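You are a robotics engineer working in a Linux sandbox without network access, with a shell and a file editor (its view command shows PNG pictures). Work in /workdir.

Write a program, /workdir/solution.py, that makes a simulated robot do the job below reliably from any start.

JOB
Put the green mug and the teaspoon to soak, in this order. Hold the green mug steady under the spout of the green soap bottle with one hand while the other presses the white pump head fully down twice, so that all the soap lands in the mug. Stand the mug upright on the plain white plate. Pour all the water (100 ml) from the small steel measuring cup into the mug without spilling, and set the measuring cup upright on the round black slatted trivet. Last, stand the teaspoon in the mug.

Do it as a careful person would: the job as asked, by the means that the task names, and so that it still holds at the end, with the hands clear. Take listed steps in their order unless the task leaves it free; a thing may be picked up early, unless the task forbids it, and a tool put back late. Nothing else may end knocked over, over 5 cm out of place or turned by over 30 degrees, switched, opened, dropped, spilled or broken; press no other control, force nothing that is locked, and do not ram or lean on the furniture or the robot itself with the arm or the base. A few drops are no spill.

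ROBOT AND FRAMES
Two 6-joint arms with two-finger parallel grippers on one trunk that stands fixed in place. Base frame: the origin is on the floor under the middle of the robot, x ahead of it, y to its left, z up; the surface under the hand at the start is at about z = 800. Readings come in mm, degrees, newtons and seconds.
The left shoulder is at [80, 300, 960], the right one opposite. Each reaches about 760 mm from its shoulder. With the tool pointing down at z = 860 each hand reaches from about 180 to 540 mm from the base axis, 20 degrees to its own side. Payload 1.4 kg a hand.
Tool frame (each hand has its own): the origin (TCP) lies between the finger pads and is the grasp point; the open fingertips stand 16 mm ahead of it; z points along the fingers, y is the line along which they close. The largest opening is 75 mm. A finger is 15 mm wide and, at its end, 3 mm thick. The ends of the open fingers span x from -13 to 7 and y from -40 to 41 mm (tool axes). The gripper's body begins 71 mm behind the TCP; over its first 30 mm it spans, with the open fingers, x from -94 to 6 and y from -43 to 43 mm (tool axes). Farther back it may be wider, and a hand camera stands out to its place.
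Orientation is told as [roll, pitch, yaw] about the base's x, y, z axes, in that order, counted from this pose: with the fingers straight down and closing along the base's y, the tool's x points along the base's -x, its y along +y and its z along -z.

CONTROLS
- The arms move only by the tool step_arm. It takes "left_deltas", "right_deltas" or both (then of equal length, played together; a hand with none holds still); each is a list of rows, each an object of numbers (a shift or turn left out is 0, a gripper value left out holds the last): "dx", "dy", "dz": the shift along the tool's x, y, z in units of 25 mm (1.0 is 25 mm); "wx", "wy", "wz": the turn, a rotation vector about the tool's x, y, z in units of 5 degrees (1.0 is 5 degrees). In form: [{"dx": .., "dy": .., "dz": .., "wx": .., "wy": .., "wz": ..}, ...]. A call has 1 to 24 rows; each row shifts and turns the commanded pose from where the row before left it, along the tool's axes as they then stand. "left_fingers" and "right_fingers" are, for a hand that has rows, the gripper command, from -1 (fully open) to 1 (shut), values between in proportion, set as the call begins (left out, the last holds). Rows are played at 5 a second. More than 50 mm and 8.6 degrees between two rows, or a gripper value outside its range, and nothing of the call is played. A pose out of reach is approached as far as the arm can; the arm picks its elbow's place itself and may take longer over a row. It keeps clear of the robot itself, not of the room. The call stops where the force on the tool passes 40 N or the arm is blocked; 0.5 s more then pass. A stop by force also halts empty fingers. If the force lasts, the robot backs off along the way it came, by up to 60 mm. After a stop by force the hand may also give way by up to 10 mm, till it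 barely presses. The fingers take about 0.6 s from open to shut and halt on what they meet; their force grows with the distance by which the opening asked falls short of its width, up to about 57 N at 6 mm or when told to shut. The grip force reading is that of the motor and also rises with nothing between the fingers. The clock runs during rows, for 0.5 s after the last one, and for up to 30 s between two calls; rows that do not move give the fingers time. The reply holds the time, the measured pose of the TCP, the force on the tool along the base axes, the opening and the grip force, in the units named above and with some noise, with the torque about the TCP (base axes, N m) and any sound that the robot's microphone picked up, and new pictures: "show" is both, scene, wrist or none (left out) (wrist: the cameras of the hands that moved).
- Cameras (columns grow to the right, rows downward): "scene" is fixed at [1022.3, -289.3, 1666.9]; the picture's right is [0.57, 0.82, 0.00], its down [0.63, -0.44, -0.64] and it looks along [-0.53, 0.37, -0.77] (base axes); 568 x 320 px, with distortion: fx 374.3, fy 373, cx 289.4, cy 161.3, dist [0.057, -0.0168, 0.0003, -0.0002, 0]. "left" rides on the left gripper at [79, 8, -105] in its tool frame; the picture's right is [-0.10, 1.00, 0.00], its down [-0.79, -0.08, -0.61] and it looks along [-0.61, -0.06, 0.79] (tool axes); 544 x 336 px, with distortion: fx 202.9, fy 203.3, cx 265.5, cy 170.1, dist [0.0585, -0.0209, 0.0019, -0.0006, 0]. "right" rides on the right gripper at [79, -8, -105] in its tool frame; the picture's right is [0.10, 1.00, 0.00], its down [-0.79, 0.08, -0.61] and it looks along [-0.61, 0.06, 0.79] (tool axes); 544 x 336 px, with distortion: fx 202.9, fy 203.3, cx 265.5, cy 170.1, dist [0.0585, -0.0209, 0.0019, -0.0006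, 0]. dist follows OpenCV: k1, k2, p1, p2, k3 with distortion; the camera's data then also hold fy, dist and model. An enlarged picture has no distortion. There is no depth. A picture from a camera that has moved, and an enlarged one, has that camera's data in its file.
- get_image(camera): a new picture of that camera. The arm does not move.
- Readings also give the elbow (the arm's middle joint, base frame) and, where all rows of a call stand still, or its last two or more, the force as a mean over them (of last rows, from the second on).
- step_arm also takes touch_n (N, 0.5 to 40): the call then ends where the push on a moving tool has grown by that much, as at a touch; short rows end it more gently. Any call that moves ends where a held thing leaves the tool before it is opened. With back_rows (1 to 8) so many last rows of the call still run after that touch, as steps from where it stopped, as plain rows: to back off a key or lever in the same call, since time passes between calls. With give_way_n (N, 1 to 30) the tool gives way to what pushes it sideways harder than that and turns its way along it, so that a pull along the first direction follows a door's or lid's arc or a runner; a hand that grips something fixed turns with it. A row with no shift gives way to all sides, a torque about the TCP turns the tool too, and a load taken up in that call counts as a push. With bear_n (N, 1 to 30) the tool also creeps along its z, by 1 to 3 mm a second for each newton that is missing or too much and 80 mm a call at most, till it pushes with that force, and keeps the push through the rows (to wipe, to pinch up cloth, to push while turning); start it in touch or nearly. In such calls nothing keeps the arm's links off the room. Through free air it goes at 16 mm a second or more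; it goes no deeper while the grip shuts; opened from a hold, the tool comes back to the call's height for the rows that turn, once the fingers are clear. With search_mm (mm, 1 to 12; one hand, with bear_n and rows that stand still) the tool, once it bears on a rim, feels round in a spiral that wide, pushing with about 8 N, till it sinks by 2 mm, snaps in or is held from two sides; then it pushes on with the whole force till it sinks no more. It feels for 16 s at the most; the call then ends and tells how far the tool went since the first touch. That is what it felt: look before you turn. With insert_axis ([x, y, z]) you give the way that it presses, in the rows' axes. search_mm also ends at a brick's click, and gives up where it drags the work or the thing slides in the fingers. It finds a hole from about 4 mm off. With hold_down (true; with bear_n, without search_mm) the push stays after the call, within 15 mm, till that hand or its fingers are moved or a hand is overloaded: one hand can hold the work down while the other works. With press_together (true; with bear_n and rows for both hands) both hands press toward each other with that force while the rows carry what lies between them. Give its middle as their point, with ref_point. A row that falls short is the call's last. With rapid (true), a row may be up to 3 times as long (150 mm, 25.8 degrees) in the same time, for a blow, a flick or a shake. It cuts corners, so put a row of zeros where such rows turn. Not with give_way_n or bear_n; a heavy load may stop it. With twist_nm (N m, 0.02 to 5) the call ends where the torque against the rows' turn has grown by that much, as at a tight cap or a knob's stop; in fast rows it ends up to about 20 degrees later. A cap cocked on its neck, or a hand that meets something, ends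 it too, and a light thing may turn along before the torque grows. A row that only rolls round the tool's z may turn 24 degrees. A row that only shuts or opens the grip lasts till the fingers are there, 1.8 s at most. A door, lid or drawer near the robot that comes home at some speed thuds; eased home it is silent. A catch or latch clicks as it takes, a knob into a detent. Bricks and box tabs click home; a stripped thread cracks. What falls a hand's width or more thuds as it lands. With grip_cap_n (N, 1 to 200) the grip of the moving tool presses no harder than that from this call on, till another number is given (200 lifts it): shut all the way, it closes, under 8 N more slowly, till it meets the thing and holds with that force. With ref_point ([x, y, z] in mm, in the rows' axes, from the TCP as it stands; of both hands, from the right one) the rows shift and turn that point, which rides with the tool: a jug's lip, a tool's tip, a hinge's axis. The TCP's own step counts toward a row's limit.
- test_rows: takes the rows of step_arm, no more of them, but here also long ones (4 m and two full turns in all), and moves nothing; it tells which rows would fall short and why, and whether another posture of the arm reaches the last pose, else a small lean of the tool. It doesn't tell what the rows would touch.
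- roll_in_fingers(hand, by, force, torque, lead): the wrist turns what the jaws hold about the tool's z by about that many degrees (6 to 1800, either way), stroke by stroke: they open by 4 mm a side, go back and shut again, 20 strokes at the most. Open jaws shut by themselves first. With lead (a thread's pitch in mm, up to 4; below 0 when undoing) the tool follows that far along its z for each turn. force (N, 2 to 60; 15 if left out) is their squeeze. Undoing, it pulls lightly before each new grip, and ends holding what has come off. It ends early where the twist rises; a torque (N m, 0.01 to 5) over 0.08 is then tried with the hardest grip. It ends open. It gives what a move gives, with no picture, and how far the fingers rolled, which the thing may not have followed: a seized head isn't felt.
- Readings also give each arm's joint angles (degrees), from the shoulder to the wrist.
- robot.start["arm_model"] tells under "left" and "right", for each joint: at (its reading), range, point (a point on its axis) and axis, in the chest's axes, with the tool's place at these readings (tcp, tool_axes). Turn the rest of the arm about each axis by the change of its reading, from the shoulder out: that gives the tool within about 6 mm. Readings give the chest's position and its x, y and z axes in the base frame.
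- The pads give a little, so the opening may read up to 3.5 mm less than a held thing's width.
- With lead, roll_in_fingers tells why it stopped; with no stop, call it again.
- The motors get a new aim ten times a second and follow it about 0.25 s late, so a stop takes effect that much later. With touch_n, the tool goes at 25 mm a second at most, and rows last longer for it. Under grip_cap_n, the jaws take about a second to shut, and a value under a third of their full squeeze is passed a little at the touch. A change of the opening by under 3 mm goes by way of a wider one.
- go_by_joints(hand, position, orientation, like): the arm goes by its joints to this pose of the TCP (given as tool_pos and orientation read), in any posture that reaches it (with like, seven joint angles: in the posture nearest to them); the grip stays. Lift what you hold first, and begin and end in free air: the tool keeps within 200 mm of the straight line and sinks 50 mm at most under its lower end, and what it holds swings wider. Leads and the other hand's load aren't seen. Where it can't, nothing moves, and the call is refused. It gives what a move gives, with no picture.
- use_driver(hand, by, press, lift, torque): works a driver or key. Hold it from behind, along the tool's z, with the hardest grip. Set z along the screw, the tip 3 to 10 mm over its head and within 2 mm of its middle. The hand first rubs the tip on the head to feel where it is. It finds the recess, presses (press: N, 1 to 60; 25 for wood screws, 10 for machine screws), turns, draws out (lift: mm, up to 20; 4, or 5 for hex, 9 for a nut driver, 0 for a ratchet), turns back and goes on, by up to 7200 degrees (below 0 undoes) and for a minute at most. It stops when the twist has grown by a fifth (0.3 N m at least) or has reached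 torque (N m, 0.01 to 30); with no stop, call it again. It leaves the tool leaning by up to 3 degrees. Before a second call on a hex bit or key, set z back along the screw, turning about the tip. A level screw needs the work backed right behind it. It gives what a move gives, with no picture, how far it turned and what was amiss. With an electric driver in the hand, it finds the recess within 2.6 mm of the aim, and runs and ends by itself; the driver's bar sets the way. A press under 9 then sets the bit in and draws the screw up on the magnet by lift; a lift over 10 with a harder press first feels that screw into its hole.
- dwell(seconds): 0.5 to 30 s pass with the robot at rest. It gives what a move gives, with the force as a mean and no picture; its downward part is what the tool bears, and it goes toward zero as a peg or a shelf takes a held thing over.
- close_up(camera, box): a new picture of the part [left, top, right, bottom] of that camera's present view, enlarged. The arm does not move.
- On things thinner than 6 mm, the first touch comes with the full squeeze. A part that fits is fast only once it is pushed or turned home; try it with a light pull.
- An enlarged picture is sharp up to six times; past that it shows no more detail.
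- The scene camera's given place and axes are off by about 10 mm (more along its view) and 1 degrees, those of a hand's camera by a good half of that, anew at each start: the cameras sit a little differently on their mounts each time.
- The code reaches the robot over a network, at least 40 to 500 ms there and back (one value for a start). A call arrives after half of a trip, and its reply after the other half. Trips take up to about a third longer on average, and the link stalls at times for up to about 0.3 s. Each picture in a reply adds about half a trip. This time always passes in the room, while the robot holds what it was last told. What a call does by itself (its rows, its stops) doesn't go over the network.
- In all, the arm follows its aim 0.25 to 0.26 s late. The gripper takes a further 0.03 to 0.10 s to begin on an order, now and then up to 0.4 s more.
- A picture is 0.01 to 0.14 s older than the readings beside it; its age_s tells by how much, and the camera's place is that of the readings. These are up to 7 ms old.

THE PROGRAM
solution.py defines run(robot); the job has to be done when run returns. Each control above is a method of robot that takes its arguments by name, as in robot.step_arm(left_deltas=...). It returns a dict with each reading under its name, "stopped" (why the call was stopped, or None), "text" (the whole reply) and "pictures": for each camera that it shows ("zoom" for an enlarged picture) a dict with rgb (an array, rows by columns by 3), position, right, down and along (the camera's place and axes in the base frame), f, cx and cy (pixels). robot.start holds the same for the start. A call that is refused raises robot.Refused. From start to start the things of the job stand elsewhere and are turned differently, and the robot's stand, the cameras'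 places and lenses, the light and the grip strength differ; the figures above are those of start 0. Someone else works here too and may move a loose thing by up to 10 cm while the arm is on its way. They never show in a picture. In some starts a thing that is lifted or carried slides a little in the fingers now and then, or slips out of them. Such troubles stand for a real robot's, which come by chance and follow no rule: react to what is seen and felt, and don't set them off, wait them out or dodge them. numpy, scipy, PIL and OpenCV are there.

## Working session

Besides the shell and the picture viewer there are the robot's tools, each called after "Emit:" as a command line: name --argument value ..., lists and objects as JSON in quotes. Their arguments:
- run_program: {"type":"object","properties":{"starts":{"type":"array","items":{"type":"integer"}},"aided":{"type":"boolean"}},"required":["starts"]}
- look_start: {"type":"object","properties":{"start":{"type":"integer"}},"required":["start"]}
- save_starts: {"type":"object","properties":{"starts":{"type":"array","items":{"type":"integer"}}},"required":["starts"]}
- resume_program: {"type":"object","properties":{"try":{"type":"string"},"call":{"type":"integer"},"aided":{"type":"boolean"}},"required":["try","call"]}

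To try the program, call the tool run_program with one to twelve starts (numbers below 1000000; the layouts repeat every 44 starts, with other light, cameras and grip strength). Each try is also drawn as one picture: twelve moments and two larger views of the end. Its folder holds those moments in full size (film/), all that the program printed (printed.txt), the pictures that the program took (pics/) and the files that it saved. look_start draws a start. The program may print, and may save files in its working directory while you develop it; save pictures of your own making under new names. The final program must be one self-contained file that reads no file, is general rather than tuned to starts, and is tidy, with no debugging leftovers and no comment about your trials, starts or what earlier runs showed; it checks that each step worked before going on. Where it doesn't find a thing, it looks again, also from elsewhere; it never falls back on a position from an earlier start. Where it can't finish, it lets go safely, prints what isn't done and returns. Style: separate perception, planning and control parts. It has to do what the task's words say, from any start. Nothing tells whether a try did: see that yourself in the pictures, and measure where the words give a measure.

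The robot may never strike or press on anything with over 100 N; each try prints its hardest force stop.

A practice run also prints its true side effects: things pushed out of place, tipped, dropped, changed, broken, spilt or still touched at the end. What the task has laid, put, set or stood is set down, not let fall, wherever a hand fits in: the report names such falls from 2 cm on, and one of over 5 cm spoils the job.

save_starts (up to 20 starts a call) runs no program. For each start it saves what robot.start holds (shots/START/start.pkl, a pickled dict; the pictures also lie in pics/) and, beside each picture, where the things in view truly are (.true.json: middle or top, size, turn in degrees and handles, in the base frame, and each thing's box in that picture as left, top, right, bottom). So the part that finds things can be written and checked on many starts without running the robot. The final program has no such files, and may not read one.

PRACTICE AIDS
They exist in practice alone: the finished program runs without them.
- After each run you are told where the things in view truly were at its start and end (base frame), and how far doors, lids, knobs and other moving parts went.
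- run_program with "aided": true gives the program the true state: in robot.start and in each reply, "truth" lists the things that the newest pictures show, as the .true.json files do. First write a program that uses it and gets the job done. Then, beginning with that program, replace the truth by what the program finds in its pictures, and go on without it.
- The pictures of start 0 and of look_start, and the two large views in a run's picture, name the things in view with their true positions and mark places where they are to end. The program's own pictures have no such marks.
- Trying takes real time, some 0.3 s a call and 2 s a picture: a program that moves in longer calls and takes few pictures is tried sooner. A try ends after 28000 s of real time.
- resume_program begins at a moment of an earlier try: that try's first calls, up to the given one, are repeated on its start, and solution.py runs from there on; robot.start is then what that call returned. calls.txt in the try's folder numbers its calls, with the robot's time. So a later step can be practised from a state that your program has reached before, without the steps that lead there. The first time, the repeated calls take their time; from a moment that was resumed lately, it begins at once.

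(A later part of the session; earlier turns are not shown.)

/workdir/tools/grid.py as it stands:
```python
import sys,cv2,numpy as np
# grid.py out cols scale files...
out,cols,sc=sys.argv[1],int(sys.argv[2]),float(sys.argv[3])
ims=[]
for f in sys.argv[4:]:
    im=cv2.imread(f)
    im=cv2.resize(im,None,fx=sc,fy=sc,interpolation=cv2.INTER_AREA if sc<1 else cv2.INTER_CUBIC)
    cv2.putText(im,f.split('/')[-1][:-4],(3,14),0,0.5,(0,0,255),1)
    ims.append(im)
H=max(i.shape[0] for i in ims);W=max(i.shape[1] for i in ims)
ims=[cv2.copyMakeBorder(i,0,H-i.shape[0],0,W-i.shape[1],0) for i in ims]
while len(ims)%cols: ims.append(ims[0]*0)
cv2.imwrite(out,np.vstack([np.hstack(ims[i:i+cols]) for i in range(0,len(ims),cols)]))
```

```bash
cd /workdir; grep -v "settled" runs/028_start42/log.txt | cut -c1-190 | awk '/^ 15[78]/{f=1} f' | grep -v "step . [2-5] " | grep "find\|cup\|BROU\|route\|on_pump" | head -44; cd runs; python3 ../tools/grid.py ../view/a.png 2 0.8 028_start42/v0{24,28,30,33}.jpg
```

```text
 158.2    find right cup True 0.65/1.0 err[126 127   0] y-176 tilt 0/0
 158.2    view 24 right bottle:0.62/0.5/0 trivet:0.73/1.0/2 mug:0.75/1.0/1 plate:?-0.19/0.4/0 cup:F0.31/0.8/0,F0.34/0.8/0,0.46/1.0/0 ['cup']
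 158.2    view 25 scene bottle:0.72/0.5/0 mug:0.80/1.0/0 spoon:0.74/1.0/0 ['cup']
 165.9    view 26 right bottle:?0.38/0.8/0 trivet:0.67/0.6/0 mug:0.72/1.0/0 plate:?-0.37/0.4/2 cup:0.55/1.0/3 ['cup']
 165.9    view 27 scene bottle:0.73/0.5/0 mug:0.80/1.0/0 spoon:0.74/1.0/0 ['cup']
 171.4    find right cup False 0.37/1.0 err[132 127   0] y-176 tilt 0/0
 171.4    view 28 right bottle:?0.32/0.5/0 trivet:0.75/0.6/0 mug:0.62/0.8/1 plate:?-0.25/0.4/1 cup:F0.09/1.0/18,F0.32/1.0/18 ['cup']
 171.4    view 29 scene bottle:0.73/0.5/0 mug:0.78/0.9/0 spoon:0.73/1.0/0 ['cup']
 182.3    view 30 right bottle:?0.41/0.9/0 trivet:0.63/0.6/0 mug:0.67/0.7/0 plate:?-0.31/0.3/1 cup:F0.40/1.0/1,0.58/1.0/0,0.58/1.0/0 
 182.3     route right 2 gaps [49.  24.1] to [13.8 43.7 82.   0.5 15.  10.6]
 193.2 BROUGHT mug SoapStation () 29 5.1
 194.4    view 32 right trivet:?0.37/0.3/0 mug:0.75/0.7/0 jug:0.47/1.0/2 plate:0.68/0.4/0 cup:0.46/1.0/1 
 194.4    find scene cup True 0.85/0.8 err[-3 -1  0] y0 tilt 0/0
 194.4    view 33 scene bottle:0.76/1.0/0 trivet:0.94/0.6/0 mug:0.77/0.6/0 plate:0.92/0.7/0 cup:F-0.30/1.0/5,F0.06/1.0/19,0.85/0.8/0,0.85/0.8/0 spoon:?0.90/0.4/0 
 202.2     route left 1 gaps [60. 24.] to [-24.4  73.1  28.7 -10.3   2.9  -0.4]
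 219.4    view 35 scene bottle:0.76/1.0/0 trivet:0.95/0.5/0 mug:0.76/0.8/1 plate:0.91/0.8/0 cup:0.83/0.8/0 spoon:?0.86/0.3/0 
 227.5    view 37 scene bottle:0.75/1.0/0 trivet:0.94/0.5/0 mug:0.78/0.8/0 plate:0.91/0.8/0 cup:0.82/0.8/0 spoon:?0.90/0.3/0 
 238.4   on_pump True [ 0.5  1.1 -0.4] tilt 89
 243.5   on_pump True [ 1.5  0.4 -1.3] tilt 89
 248.7    view 39 scene bottle:0.74/1.0/0 trivet:0.94/0.5/0 mug:0.75/0.8/0 plate:0.92/0.8/0 cup:0.83/0.8/0 spoon:?0.88/0.3/0 
 256.7    view 41 scene bottle:0.74/1.0/0 trivet:0.94/0.5/0 mug:0.74/0.8/0 plate:0.91/0.8/0 cup:0.85/0.8/0 spoon:?0.88/0.3/0 
 268.1   on_pump True [-0.2 -0.5  0.9] tilt 89
 273.3   on_pump True [ 1.4 -1.6  0.8] tilt 89
 280.9     route left 1 gaps [24.2 60. ] to [ 39.  -33.7 100.5  68.2  -2.9  -2.9]
 288.5     route right 2 gaps [18.7 50. ] to [ 25.9   8.  130.  -10.5  26.8  19.1]
 295.1 BROUGHT mug Station () 32 0.0
 296.4    view 42 right bottle:0.59/0.9/1 trivet:?0.44/0.3/0 mug:0.66/0.7/0 cup:0.54/1.0/0 spoon:?0.13/0.5/2 
 296.4    view 43 scene bottle:?0.69/0.3/0 mug:0.89/0.9/0 cup:0.91/0.5/0 spoon:0.71/1.0/0 
 302.0    find right cup True 0.88/0.9 err[173  87   0] y120 tilt 0/0
 302.0    view 44 right bottle:0.66/0.9/1 trivet:?0.47/0.3/1 mug:0.68/0.7/0 cup:F0.28/1.0/0,F0.31/1.0/0,0.78/0.9/0 spoon:?0.31/0.4/17 ['cup']
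 302.0    view 45 scene bottle:0.72/0.4/0 mug:0.87/0.9/0 spoon:0.78/1.0/0 ['cup']
 316.8    find right trivet False 0.54/0.5 err[-2 -3 -1] y0 tilt 0/0
 316.8    view 46 right bottle:0.66/1.0/0 trivet:F0.34/0.7/0,F0.29/0.7/0 mug:0.60/1.0/0 jug:?0.38/0.4/1 cup:0.58/0.9/1 spoon:?0.18/0.5/7 ['cup']
 316.8    view 47 scene bottle:0.72/0.5/0 mug:0.85/1.0/0 spoon:0.74/1.0/0 ['cup']
 316.8     route right 1 gaps [21.2 60. ] to [-39.  -33.7 100.5  68.2   2.9   2.9]
```

View /workdir/view/a.png

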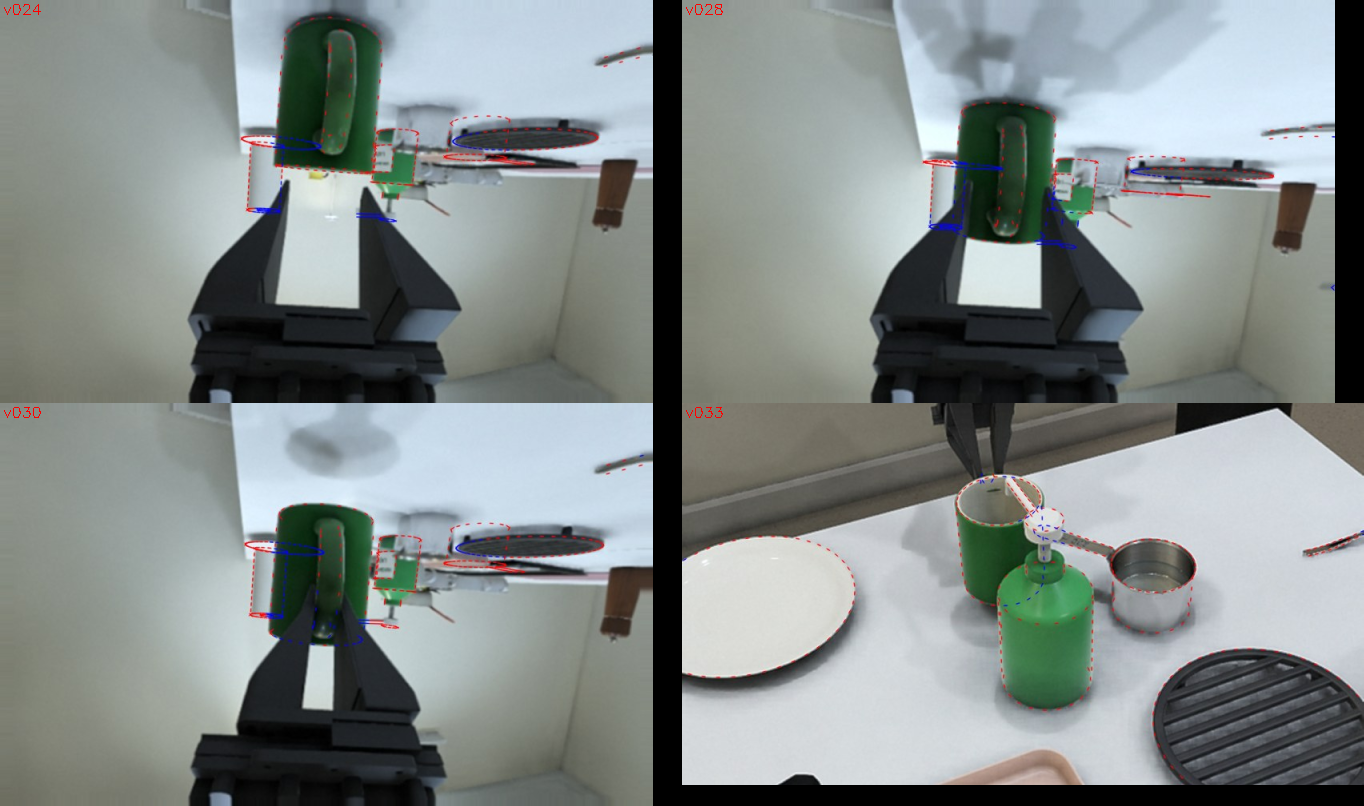

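```bash
cd /workdir; ls; wc -l src/*.py; cat build.py; cat src/a_geometry.py src/a_models.py
```

```text
build.py
exp
pics
runs
shots
solution.py
src
start0
tools
view
   209 src/a_geometry.py
    87 src/a_models.py
   673 src/b_perception.py
   515 src/c_planning.py
   174 src/d_control.py
   447 src/e_job.py
  2105 total
import sys,re
parts=['a_geometry','a_models','b_perception','c_planning','d_control','e_job']
dev='dev' in sys.argv
out=[]
for p in parts:
    lines=open(f'/workdir/src/{p}.py').read().split('\n')
    lines=[l for l in lines if not ('# dev-only' in l and (l.startswith('from ') or not dev))]
    out.append('\n'.join(lines).strip('\n'))
text='\n\n\n'.join(out)+'\n'
if dev: text+='\n\n'+open('/workdir/exp/devhooks.py').read()
open('/workdir/solution.py','w').write(text)
compile(text,'solution.py','exec');print(len(text.split('\n')),'lines',('DEV' if dev else 'FINAL'))
"""Soak a mug and a teaspoon: soap, plate, water, trivet, spoon.

The file has five parts: geometry, perception, planning, control and the job itself.
Lengths are in mm, angles in degrees, forces in N. Poses are 4x4 matrices in the base frame.
"""
from dataclasses import dataclass, field, replace

import cv2
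import numpy as np
from scipy.spatial.distance import cdist
from scipy.spatial.transform import Rotation

# ======================================================================================
# GEOMETRY: poses, the arms, the things of the job
# ======================================================================================

TABLE_Z = 800.0
SIDES = ("left", "right")
SIGN = {"left": 1.0, "right": -1.0}
UP = np.array([0.0, 0.0, 1.0])


class Trouble(Exception):
    """A step did not work out; it may be tried again."""


class GiveUp(Exception):
    """The job cannot be finished."""


def other_side(side):
    return "right" if side == "left" else "left"


def wrap(angle):
    return (np.asarray(angle) + 180.0) % 360.0 - 180.0


def length(vectors):
    return np.linalg.norm(vectors, axis=-1)


def direction(azimuth):
    """Horizontal unit vectors."""
    a = np.radians(azimuth)
    return np.stack([np.cos(a), np.sin(a), np.zeros_like(a)], -1)


def azimuth_of(vectors):
    return np.degrees(np.arctan2(vectors[..., 1], vectors[..., 0]))


def shift(offset):
    offset = np.asarray(offset, float)
    result = np.tile(np.eye(4), offset.shape[:-1] + (1, 1))
    result[..., :3, 3] = offset
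    return result


def turn(axis, angle):
    """Turn about the x, y or z axis."""
    angle = np.radians(np.asarray(angle, float))
    i, j = {"x": (1, 2), "y": (2, 0), "z": (0, 1)}[axis]
    result = np.tile(np.eye(4), angle.shape + (1, 1))
    result[..., i, i] = result[..., j, j] = np.cos(angle)
    result[..., j, i] = np.sin(angle)
    result[..., i, j] = -np.sin(angle)
    return result


def twist(six):
    """Pose from a shift and a rotation vector."""
    six = np.asarray(six, float)
    result = shift(six[..., :3])
    matrices = Rotation.from_rotvec(np.radians(six[..., 3:]).reshape(-1, 3)).as_matrix()
    result[..., :3, :3] = matrices.reshape(six.shape[:-1] + (3, 3))
    return result


def untwist(poses):
    """Shift and rotation vector of a pose."""
    vectors = Rotation.from_matrix(poses[..., :3, :3].reshape(-1, 3, 3)).as_rotvec()
    return np.concatenate([poses[..., :3, 3], np.degrees(vectors).reshape(poses.shape[:-2] + (3,))], -1)


def inverse(poses):
    result = np.zeros_like(poses)
    result[..., :3, :3] = np.swapaxes(poses[..., :3, :3], -1, -2)
    result[..., :3, 3] = -(result[..., :3, :3] @ poses[..., :3, 3:])[..., 0]
    result[..., 3, 3] = 1.0
    return result


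def carry(poses, points):
    """Points given in a frame, seen from the frame's parent."""
    points = np.asarray(points, float)
    if points.ndim == 1:
        return poses[..., :3, :3] @ points + poses[..., :3, 3]
    return points @ np.swapaxes(poses[..., :3, :3], -1, -2) + poses[..., None, :3, 3]


def standing(x, y, yaw=0.0, z=TABLE_Z):
    """Pose of a thing that stands upright."""
    x, y, yaw, z = np.broadcast_arrays(x, y, yaw, z)
    return shift(np.stack([x, y, z], -1)) @ turn("z", yaw)


def yaw_of(poses):
    return azimuth_of(poses[..., :3, 0])


def lean_of(poses):
    return np.degrees(np.arccos(np.clip(poses[..., 2, 2], -1.0, 1.0)))


def on_table(pose):
    return pose[2, 3] < TABLE_Z + 4.0 and lean_of(pose) < 3.0


def stood_up(poses, seat):
    """Where things with these poses stand once they are let go on the level of a seat."""
    return standing(poses[..., 0, 3], poses[..., 1, 3], yaw_of(poses), seat[2, 3])


def between(first, last, count):
    """Evenly spaced poses on the straight way from one pose to another."""
    return first @ twist(np.linspace(0.0, 1.0, count)[:, None] * untwist(inverse(first) @ last))


# ---- The arm. Joints: base yaw, shoulder, elbow, wrist pitch, wrist side, roll. ----

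FINGERS_DOWN = np.diag([-1.0, 1.0, -1.0, 1.0])
UPPER_ARM = 264.0
FOREARM = np.array([245.0, 0.0, 60.0])
SHOULDER_OFFSET = 20.0
WRIST_LINK = 74.0
WRIST_TO_TCP = np.array([44.0, 0.0, 166.3])
JOINT_LOW = np.array([-130.0, -86.0, 16.0, -87.0, -87.0, -117.0])
JOINT_HIGH = np.array([130.0, 116.0, 173.0, 87.0, 87.0, 117.0])
STIFFNESS = np.array([80.0, 80.0, 80.0, 10.0, 10.0, 10.0])
DEADBAND = np.array([0.2, 0.55, 0.48, 0.4, 0.4, 0.35])


def arm_root(side):
    return np.array([60.0, 300.0 * SIGN[side], 960.0])


def pointing(position, heading, tilt):
    """Tool pose whose fingers close level and tilt from straight down toward a heading."""
    return shift(position) @ turn("z", heading) @ turn("y", -np.asarray(tilt, float)) @ FINGERS_DOWN


def link_poses(joints, side):
    """Frames of the six joints, and the tool's."""
    q = np.moveaxis(np.asarray(joints, float), -1, 0)
    base = shift(arm_root(side)) @ turn("z", q[0])
    upper = base @ shift([SHOULDER_OFFSET, 0, 0]) @ turn("y", q[1])
    fore = upper @ shift([0, 0, UPPER_ARM]) @ turn("y", q[2] - 90.0)
    pitch = fore @ shift(FOREARM) @ turn("y", q[3] - 90.0)
    wrist = pitch @ shift([0, 0, -WRIST_LINK]) @ turn("x", q[4])
    roll = wrist @ turn("z", q[5])
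    return base, upper, fore, pitch, wrist, roll, roll @ FINGERS_DOWN @ shift(WRIST_TO_TCP)


def forward(joints, side):
    return link_poses(joints, side)[-1]


def backward(poses, side):
    """Joint angles for tool poses; NaN where the wrist is out of reach."""
    wrist = carry(poses, -WRIST_TO_TCP) - arm_root(side)
    yaw = azimuth_of(wrist)
    hand = turn("z", -yaw) @ poses @ FINGERS_DOWN
    pitch = np.arctan2(hand[..., 0, 2], hand[..., 2, 2])
    sideways = np.degrees(np.arcsin(np.clip(-hand[..., 1, 2], -1.0, 1.0)))
    roll = np.degrees(np.arctan2(hand[..., 1, 0], hand[..., 1, 1]))
    out = length(wrist[..., :2]) - SHOULDER_OFFSET + WRIST_LINK * np.sin(pitch)
    up = wrist[..., 2] + WRIST_LINK * np.cos(pitch)
    fore = length(FOREARM)
    cosine = (out ** 2 + up ** 2 - UPPER_ARM ** 2 - fore ** 2) / (2.0 * UPPER_ARM * fore)
    bend = np.arccos(np.where(np.abs(cosine) <= 1.0, cosine, np.nan))
    shoulder = np.degrees(np.arctan2(out, up) - np.arctan2(fore * np.sin(bend), UPPER_ARM + fore * np.cos(bend)))
    elbow = np.degrees(bend + np.arctan2(FOREARM[2], FOREARM[0]))
    return np.stack([yaw, shoulder, elbow, wrap(np.degrees(pitch) + 180.0 - shoulder - elbow), sideways, roll], -1)


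def joint_room(joints):
    """Degrees left to the nearest joint limit; negative where there is no solution."""
    room = np.minimum(joints - JOINT_LOW, JOINT_HIGH - joints).min(-1)
    return np.where(np.isnan(room), -99.0, room)


def joint_sag(joints, side, point, weight):
    """How far the soft joints give under a weight that hangs at a point of the tool."""
    *frames, tool = link_poses(joints, side)
    where = carry(tool, point)
    torques = [(np.cross(where - frame[..., :3, 3], -UP) * frame[..., :3, axis]).sum(-1)
               for frame, axis in zip(frames, (2, 1, 1, 1, 0, 2))]
    return np.degrees(np.stack(torques, -1) / 1000.0 / STIFFNESS) * np.asarray(weight)[..., None]


def read_joints(reply, side):
    rotation = Rotation.from_euler("xyz", reply[side + "_orientation"], degrees=True)
    tool = twist(np.r_[reply[side + "_tool_pos"], np.degrees(rotation.as_rotvec())]) @ FINGERS_DOWN
    joints = backward(tool, side)
    if np.isnan(joints).any() or joints[2] < 30.0:
        a, sign = reply[side + "_joint angles"], SIGN[side]
        joints = np.array([-sign * a[0], a[1], a[3], a[4], sign * (a[5] - 90.0), sign * a[6]])
    return joints
from a_geometry import *  # dev-only

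# ---- Solids: upright drums (radius, bottom, top) and beads (x, y, z, radius). ----


def spaced(points, count):
    """Evenly spaced points on a line through the given ones."""
    points = np.asarray(points, float)
    way = np.r_[0.0, np.cumsum(length(np.diff(points, axis=0)))]
    return np.stack([np.interp(np.linspace(0.0, way[-1], count), way, column) for column in points.T], -1)


def beads(points, count, radius):
    return np.c_[spaced(points, count), np.full(count, float(radius))]


def arc(radius, height, first=-180.0, last=180.0):
    return radius * direction(np.linspace(first, last, 73)) + height * UP


def move_beads(poses, spheres):
    centres = carry(poses, spheres[..., :3])
    return np.concatenate([centres, np.broadcast_to(spheres[..., 3:], centres.shape[:-1] + (1,))], -1)


def finger_beads(opening, sign):
    ridges = (beads([(4, 2, 14), (4, 2, -64)], 6, 2), beads([(-5, 2, 14), (-58, 4, -42), (-92, 4, -54)], 8, 2),
              beads([(3, 5, -12), (3, 22, -54), (3, 22, -64)], 5, 3), beads([(-28, 8, -12), (-57, 16, -43), (-91, 21, -60)], 4, 3))
    return (np.vstack(ridges) + [0, opening / 2.0, 0, 0]) * [1, sign, 1, 1]


PALM = np.vstack([beads([(-6, y, -78), (-82, y, -78)], 4, 14) for y in (-31, 0, 31)])
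MOTOR = beads([(-44, 0, -108), (-44, 0, -166)], 3, 34)
CAMERA_STALK = np.vstack([beads([(0, 0, -117), (56, 0, -117)], 4, 12), [(84, 0, -113, 23)]])
LIMBS = ((4, beads([(0, 0, 20), (0, 0, 74)], 2, 42)), (2, beads([(0, 0, 0), (60, 0, 60)], 2, 46)),
         (2, beads([(95, 0, 60), (215, 0, 60)], 4, 36)), (1, beads([(0, 0, 60), (0, 0, 225)], 4, 42)))
FINGERTIP = np.array([5.0, 0.0, 15.0])
BEAM_MIDDLE, BEAM_HALF = np.array([40.0, 0.0, 755.0]), np.array([120.0, 435.0, 100.0])
MAST = (-35.0, 0.0, 30.0, 850.0, 2000.0)


def hand_parts(opening):
    """The convex parts of a hand, in its tool frame."""
    return [finger_beads(opening, 1), finger_beads(opening, -1), PALM, MOTOR, CAMERA_STALK]


def arm_parts(joints, side, opening):
    """The convex parts of a hand and its arm."""
    frames = link_poses(joints, side)
    return ([move_beads(frames[-1], part) for part in hand_parts(opening)]
            + [move_beads(frames[link], part) for link, part in LIMBS])


@dataclass
class Solid:
    drums: tuple = ()
    beads: np.ndarray = field(default_factory=lambda: np.zeros((0, 4)))

    def parts(self):
        """The convex parts, each as beads."""
        drums = [np.vstack([beads(arc(radius, height), 13, 0)[1:] for height in (bottom, (bottom + top) / 2, top)])
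                 for radius, bottom, top in self.drums]
        return drums + ([self.beads] if len(self.beads) else [])


# Each thing's frame: origin under its axis (the spoon's: under its bowl), x toward its handle or spout.
MUG_RADIUS, MUG_HEIGHT, MUG_FLOOR = 39.0, 95.0, 6.0
CUP_RADIUS, CUP_HEIGHT = 39.0, 52.0
MUG_HANDLE = np.array([(42, 0, 80), (54, 0, 82), (65, 0, 76), (71, 0, 65), (71, 0, 52), (65, 0, 37), (54, 0, 25), (42, 0, 18)])
SPOON_HANDLE = np.array([(22, 0, 10), (37, 0, 13), (52, 0, 12), (72, 0, 7.2), (95, 0, 3.2), (116, 0, 2.8)])
SPOON_TIP = np.array([-23.0, 0.0, 8.0])
PUMP_TOP, NOZZLE = np.array([0.0, 0.0, 176.0]), np.array([71.0, 0.0, 153.0])
PUMP_STROKE = 13.0
CARRIED = ("mug", "cup", "spoon")
# The upper faces of the supports: radii, and the heights at them.
PROFILES = {"plate": ((0.0, 62.0, 100.0), (6.5, 6.5, 19.0)), "trivet": ((0.0, 90.0), (18.0, 18.0))}

SOLIDS = {
    "mug": Solid(((MUG_RADIUS, 0, MUG_HEIGHT),), beads(MUG_HANDLE, 8, 8)),
    "cup": Solid(((CUP_RADIUS, 0, CUP_HEIGHT),), beads([(48, 0, 49), (117, 0, 49)], 6, 10)),
    "spoon": Solid((), np.vstack([beads(SPOON_HANDLE, 8, 4), beads([(-10, 0, 6), (10, 0, 6)], 2, 13)])),
    "bottle": Solid(((40, 0, 108), (17, 108, 176)), beads([(20, 0, 168), (71, 0, 168), (71, 0, 157)], 8, 4)),
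    "plate": Solid(((100, 0, 20),)),
    "trivet": Solid(((90, 0, 18),)),
    "roll": Solid(((56, 0, 230),)),
    "jug": Solid(((62, 0, 145),)),
}
```

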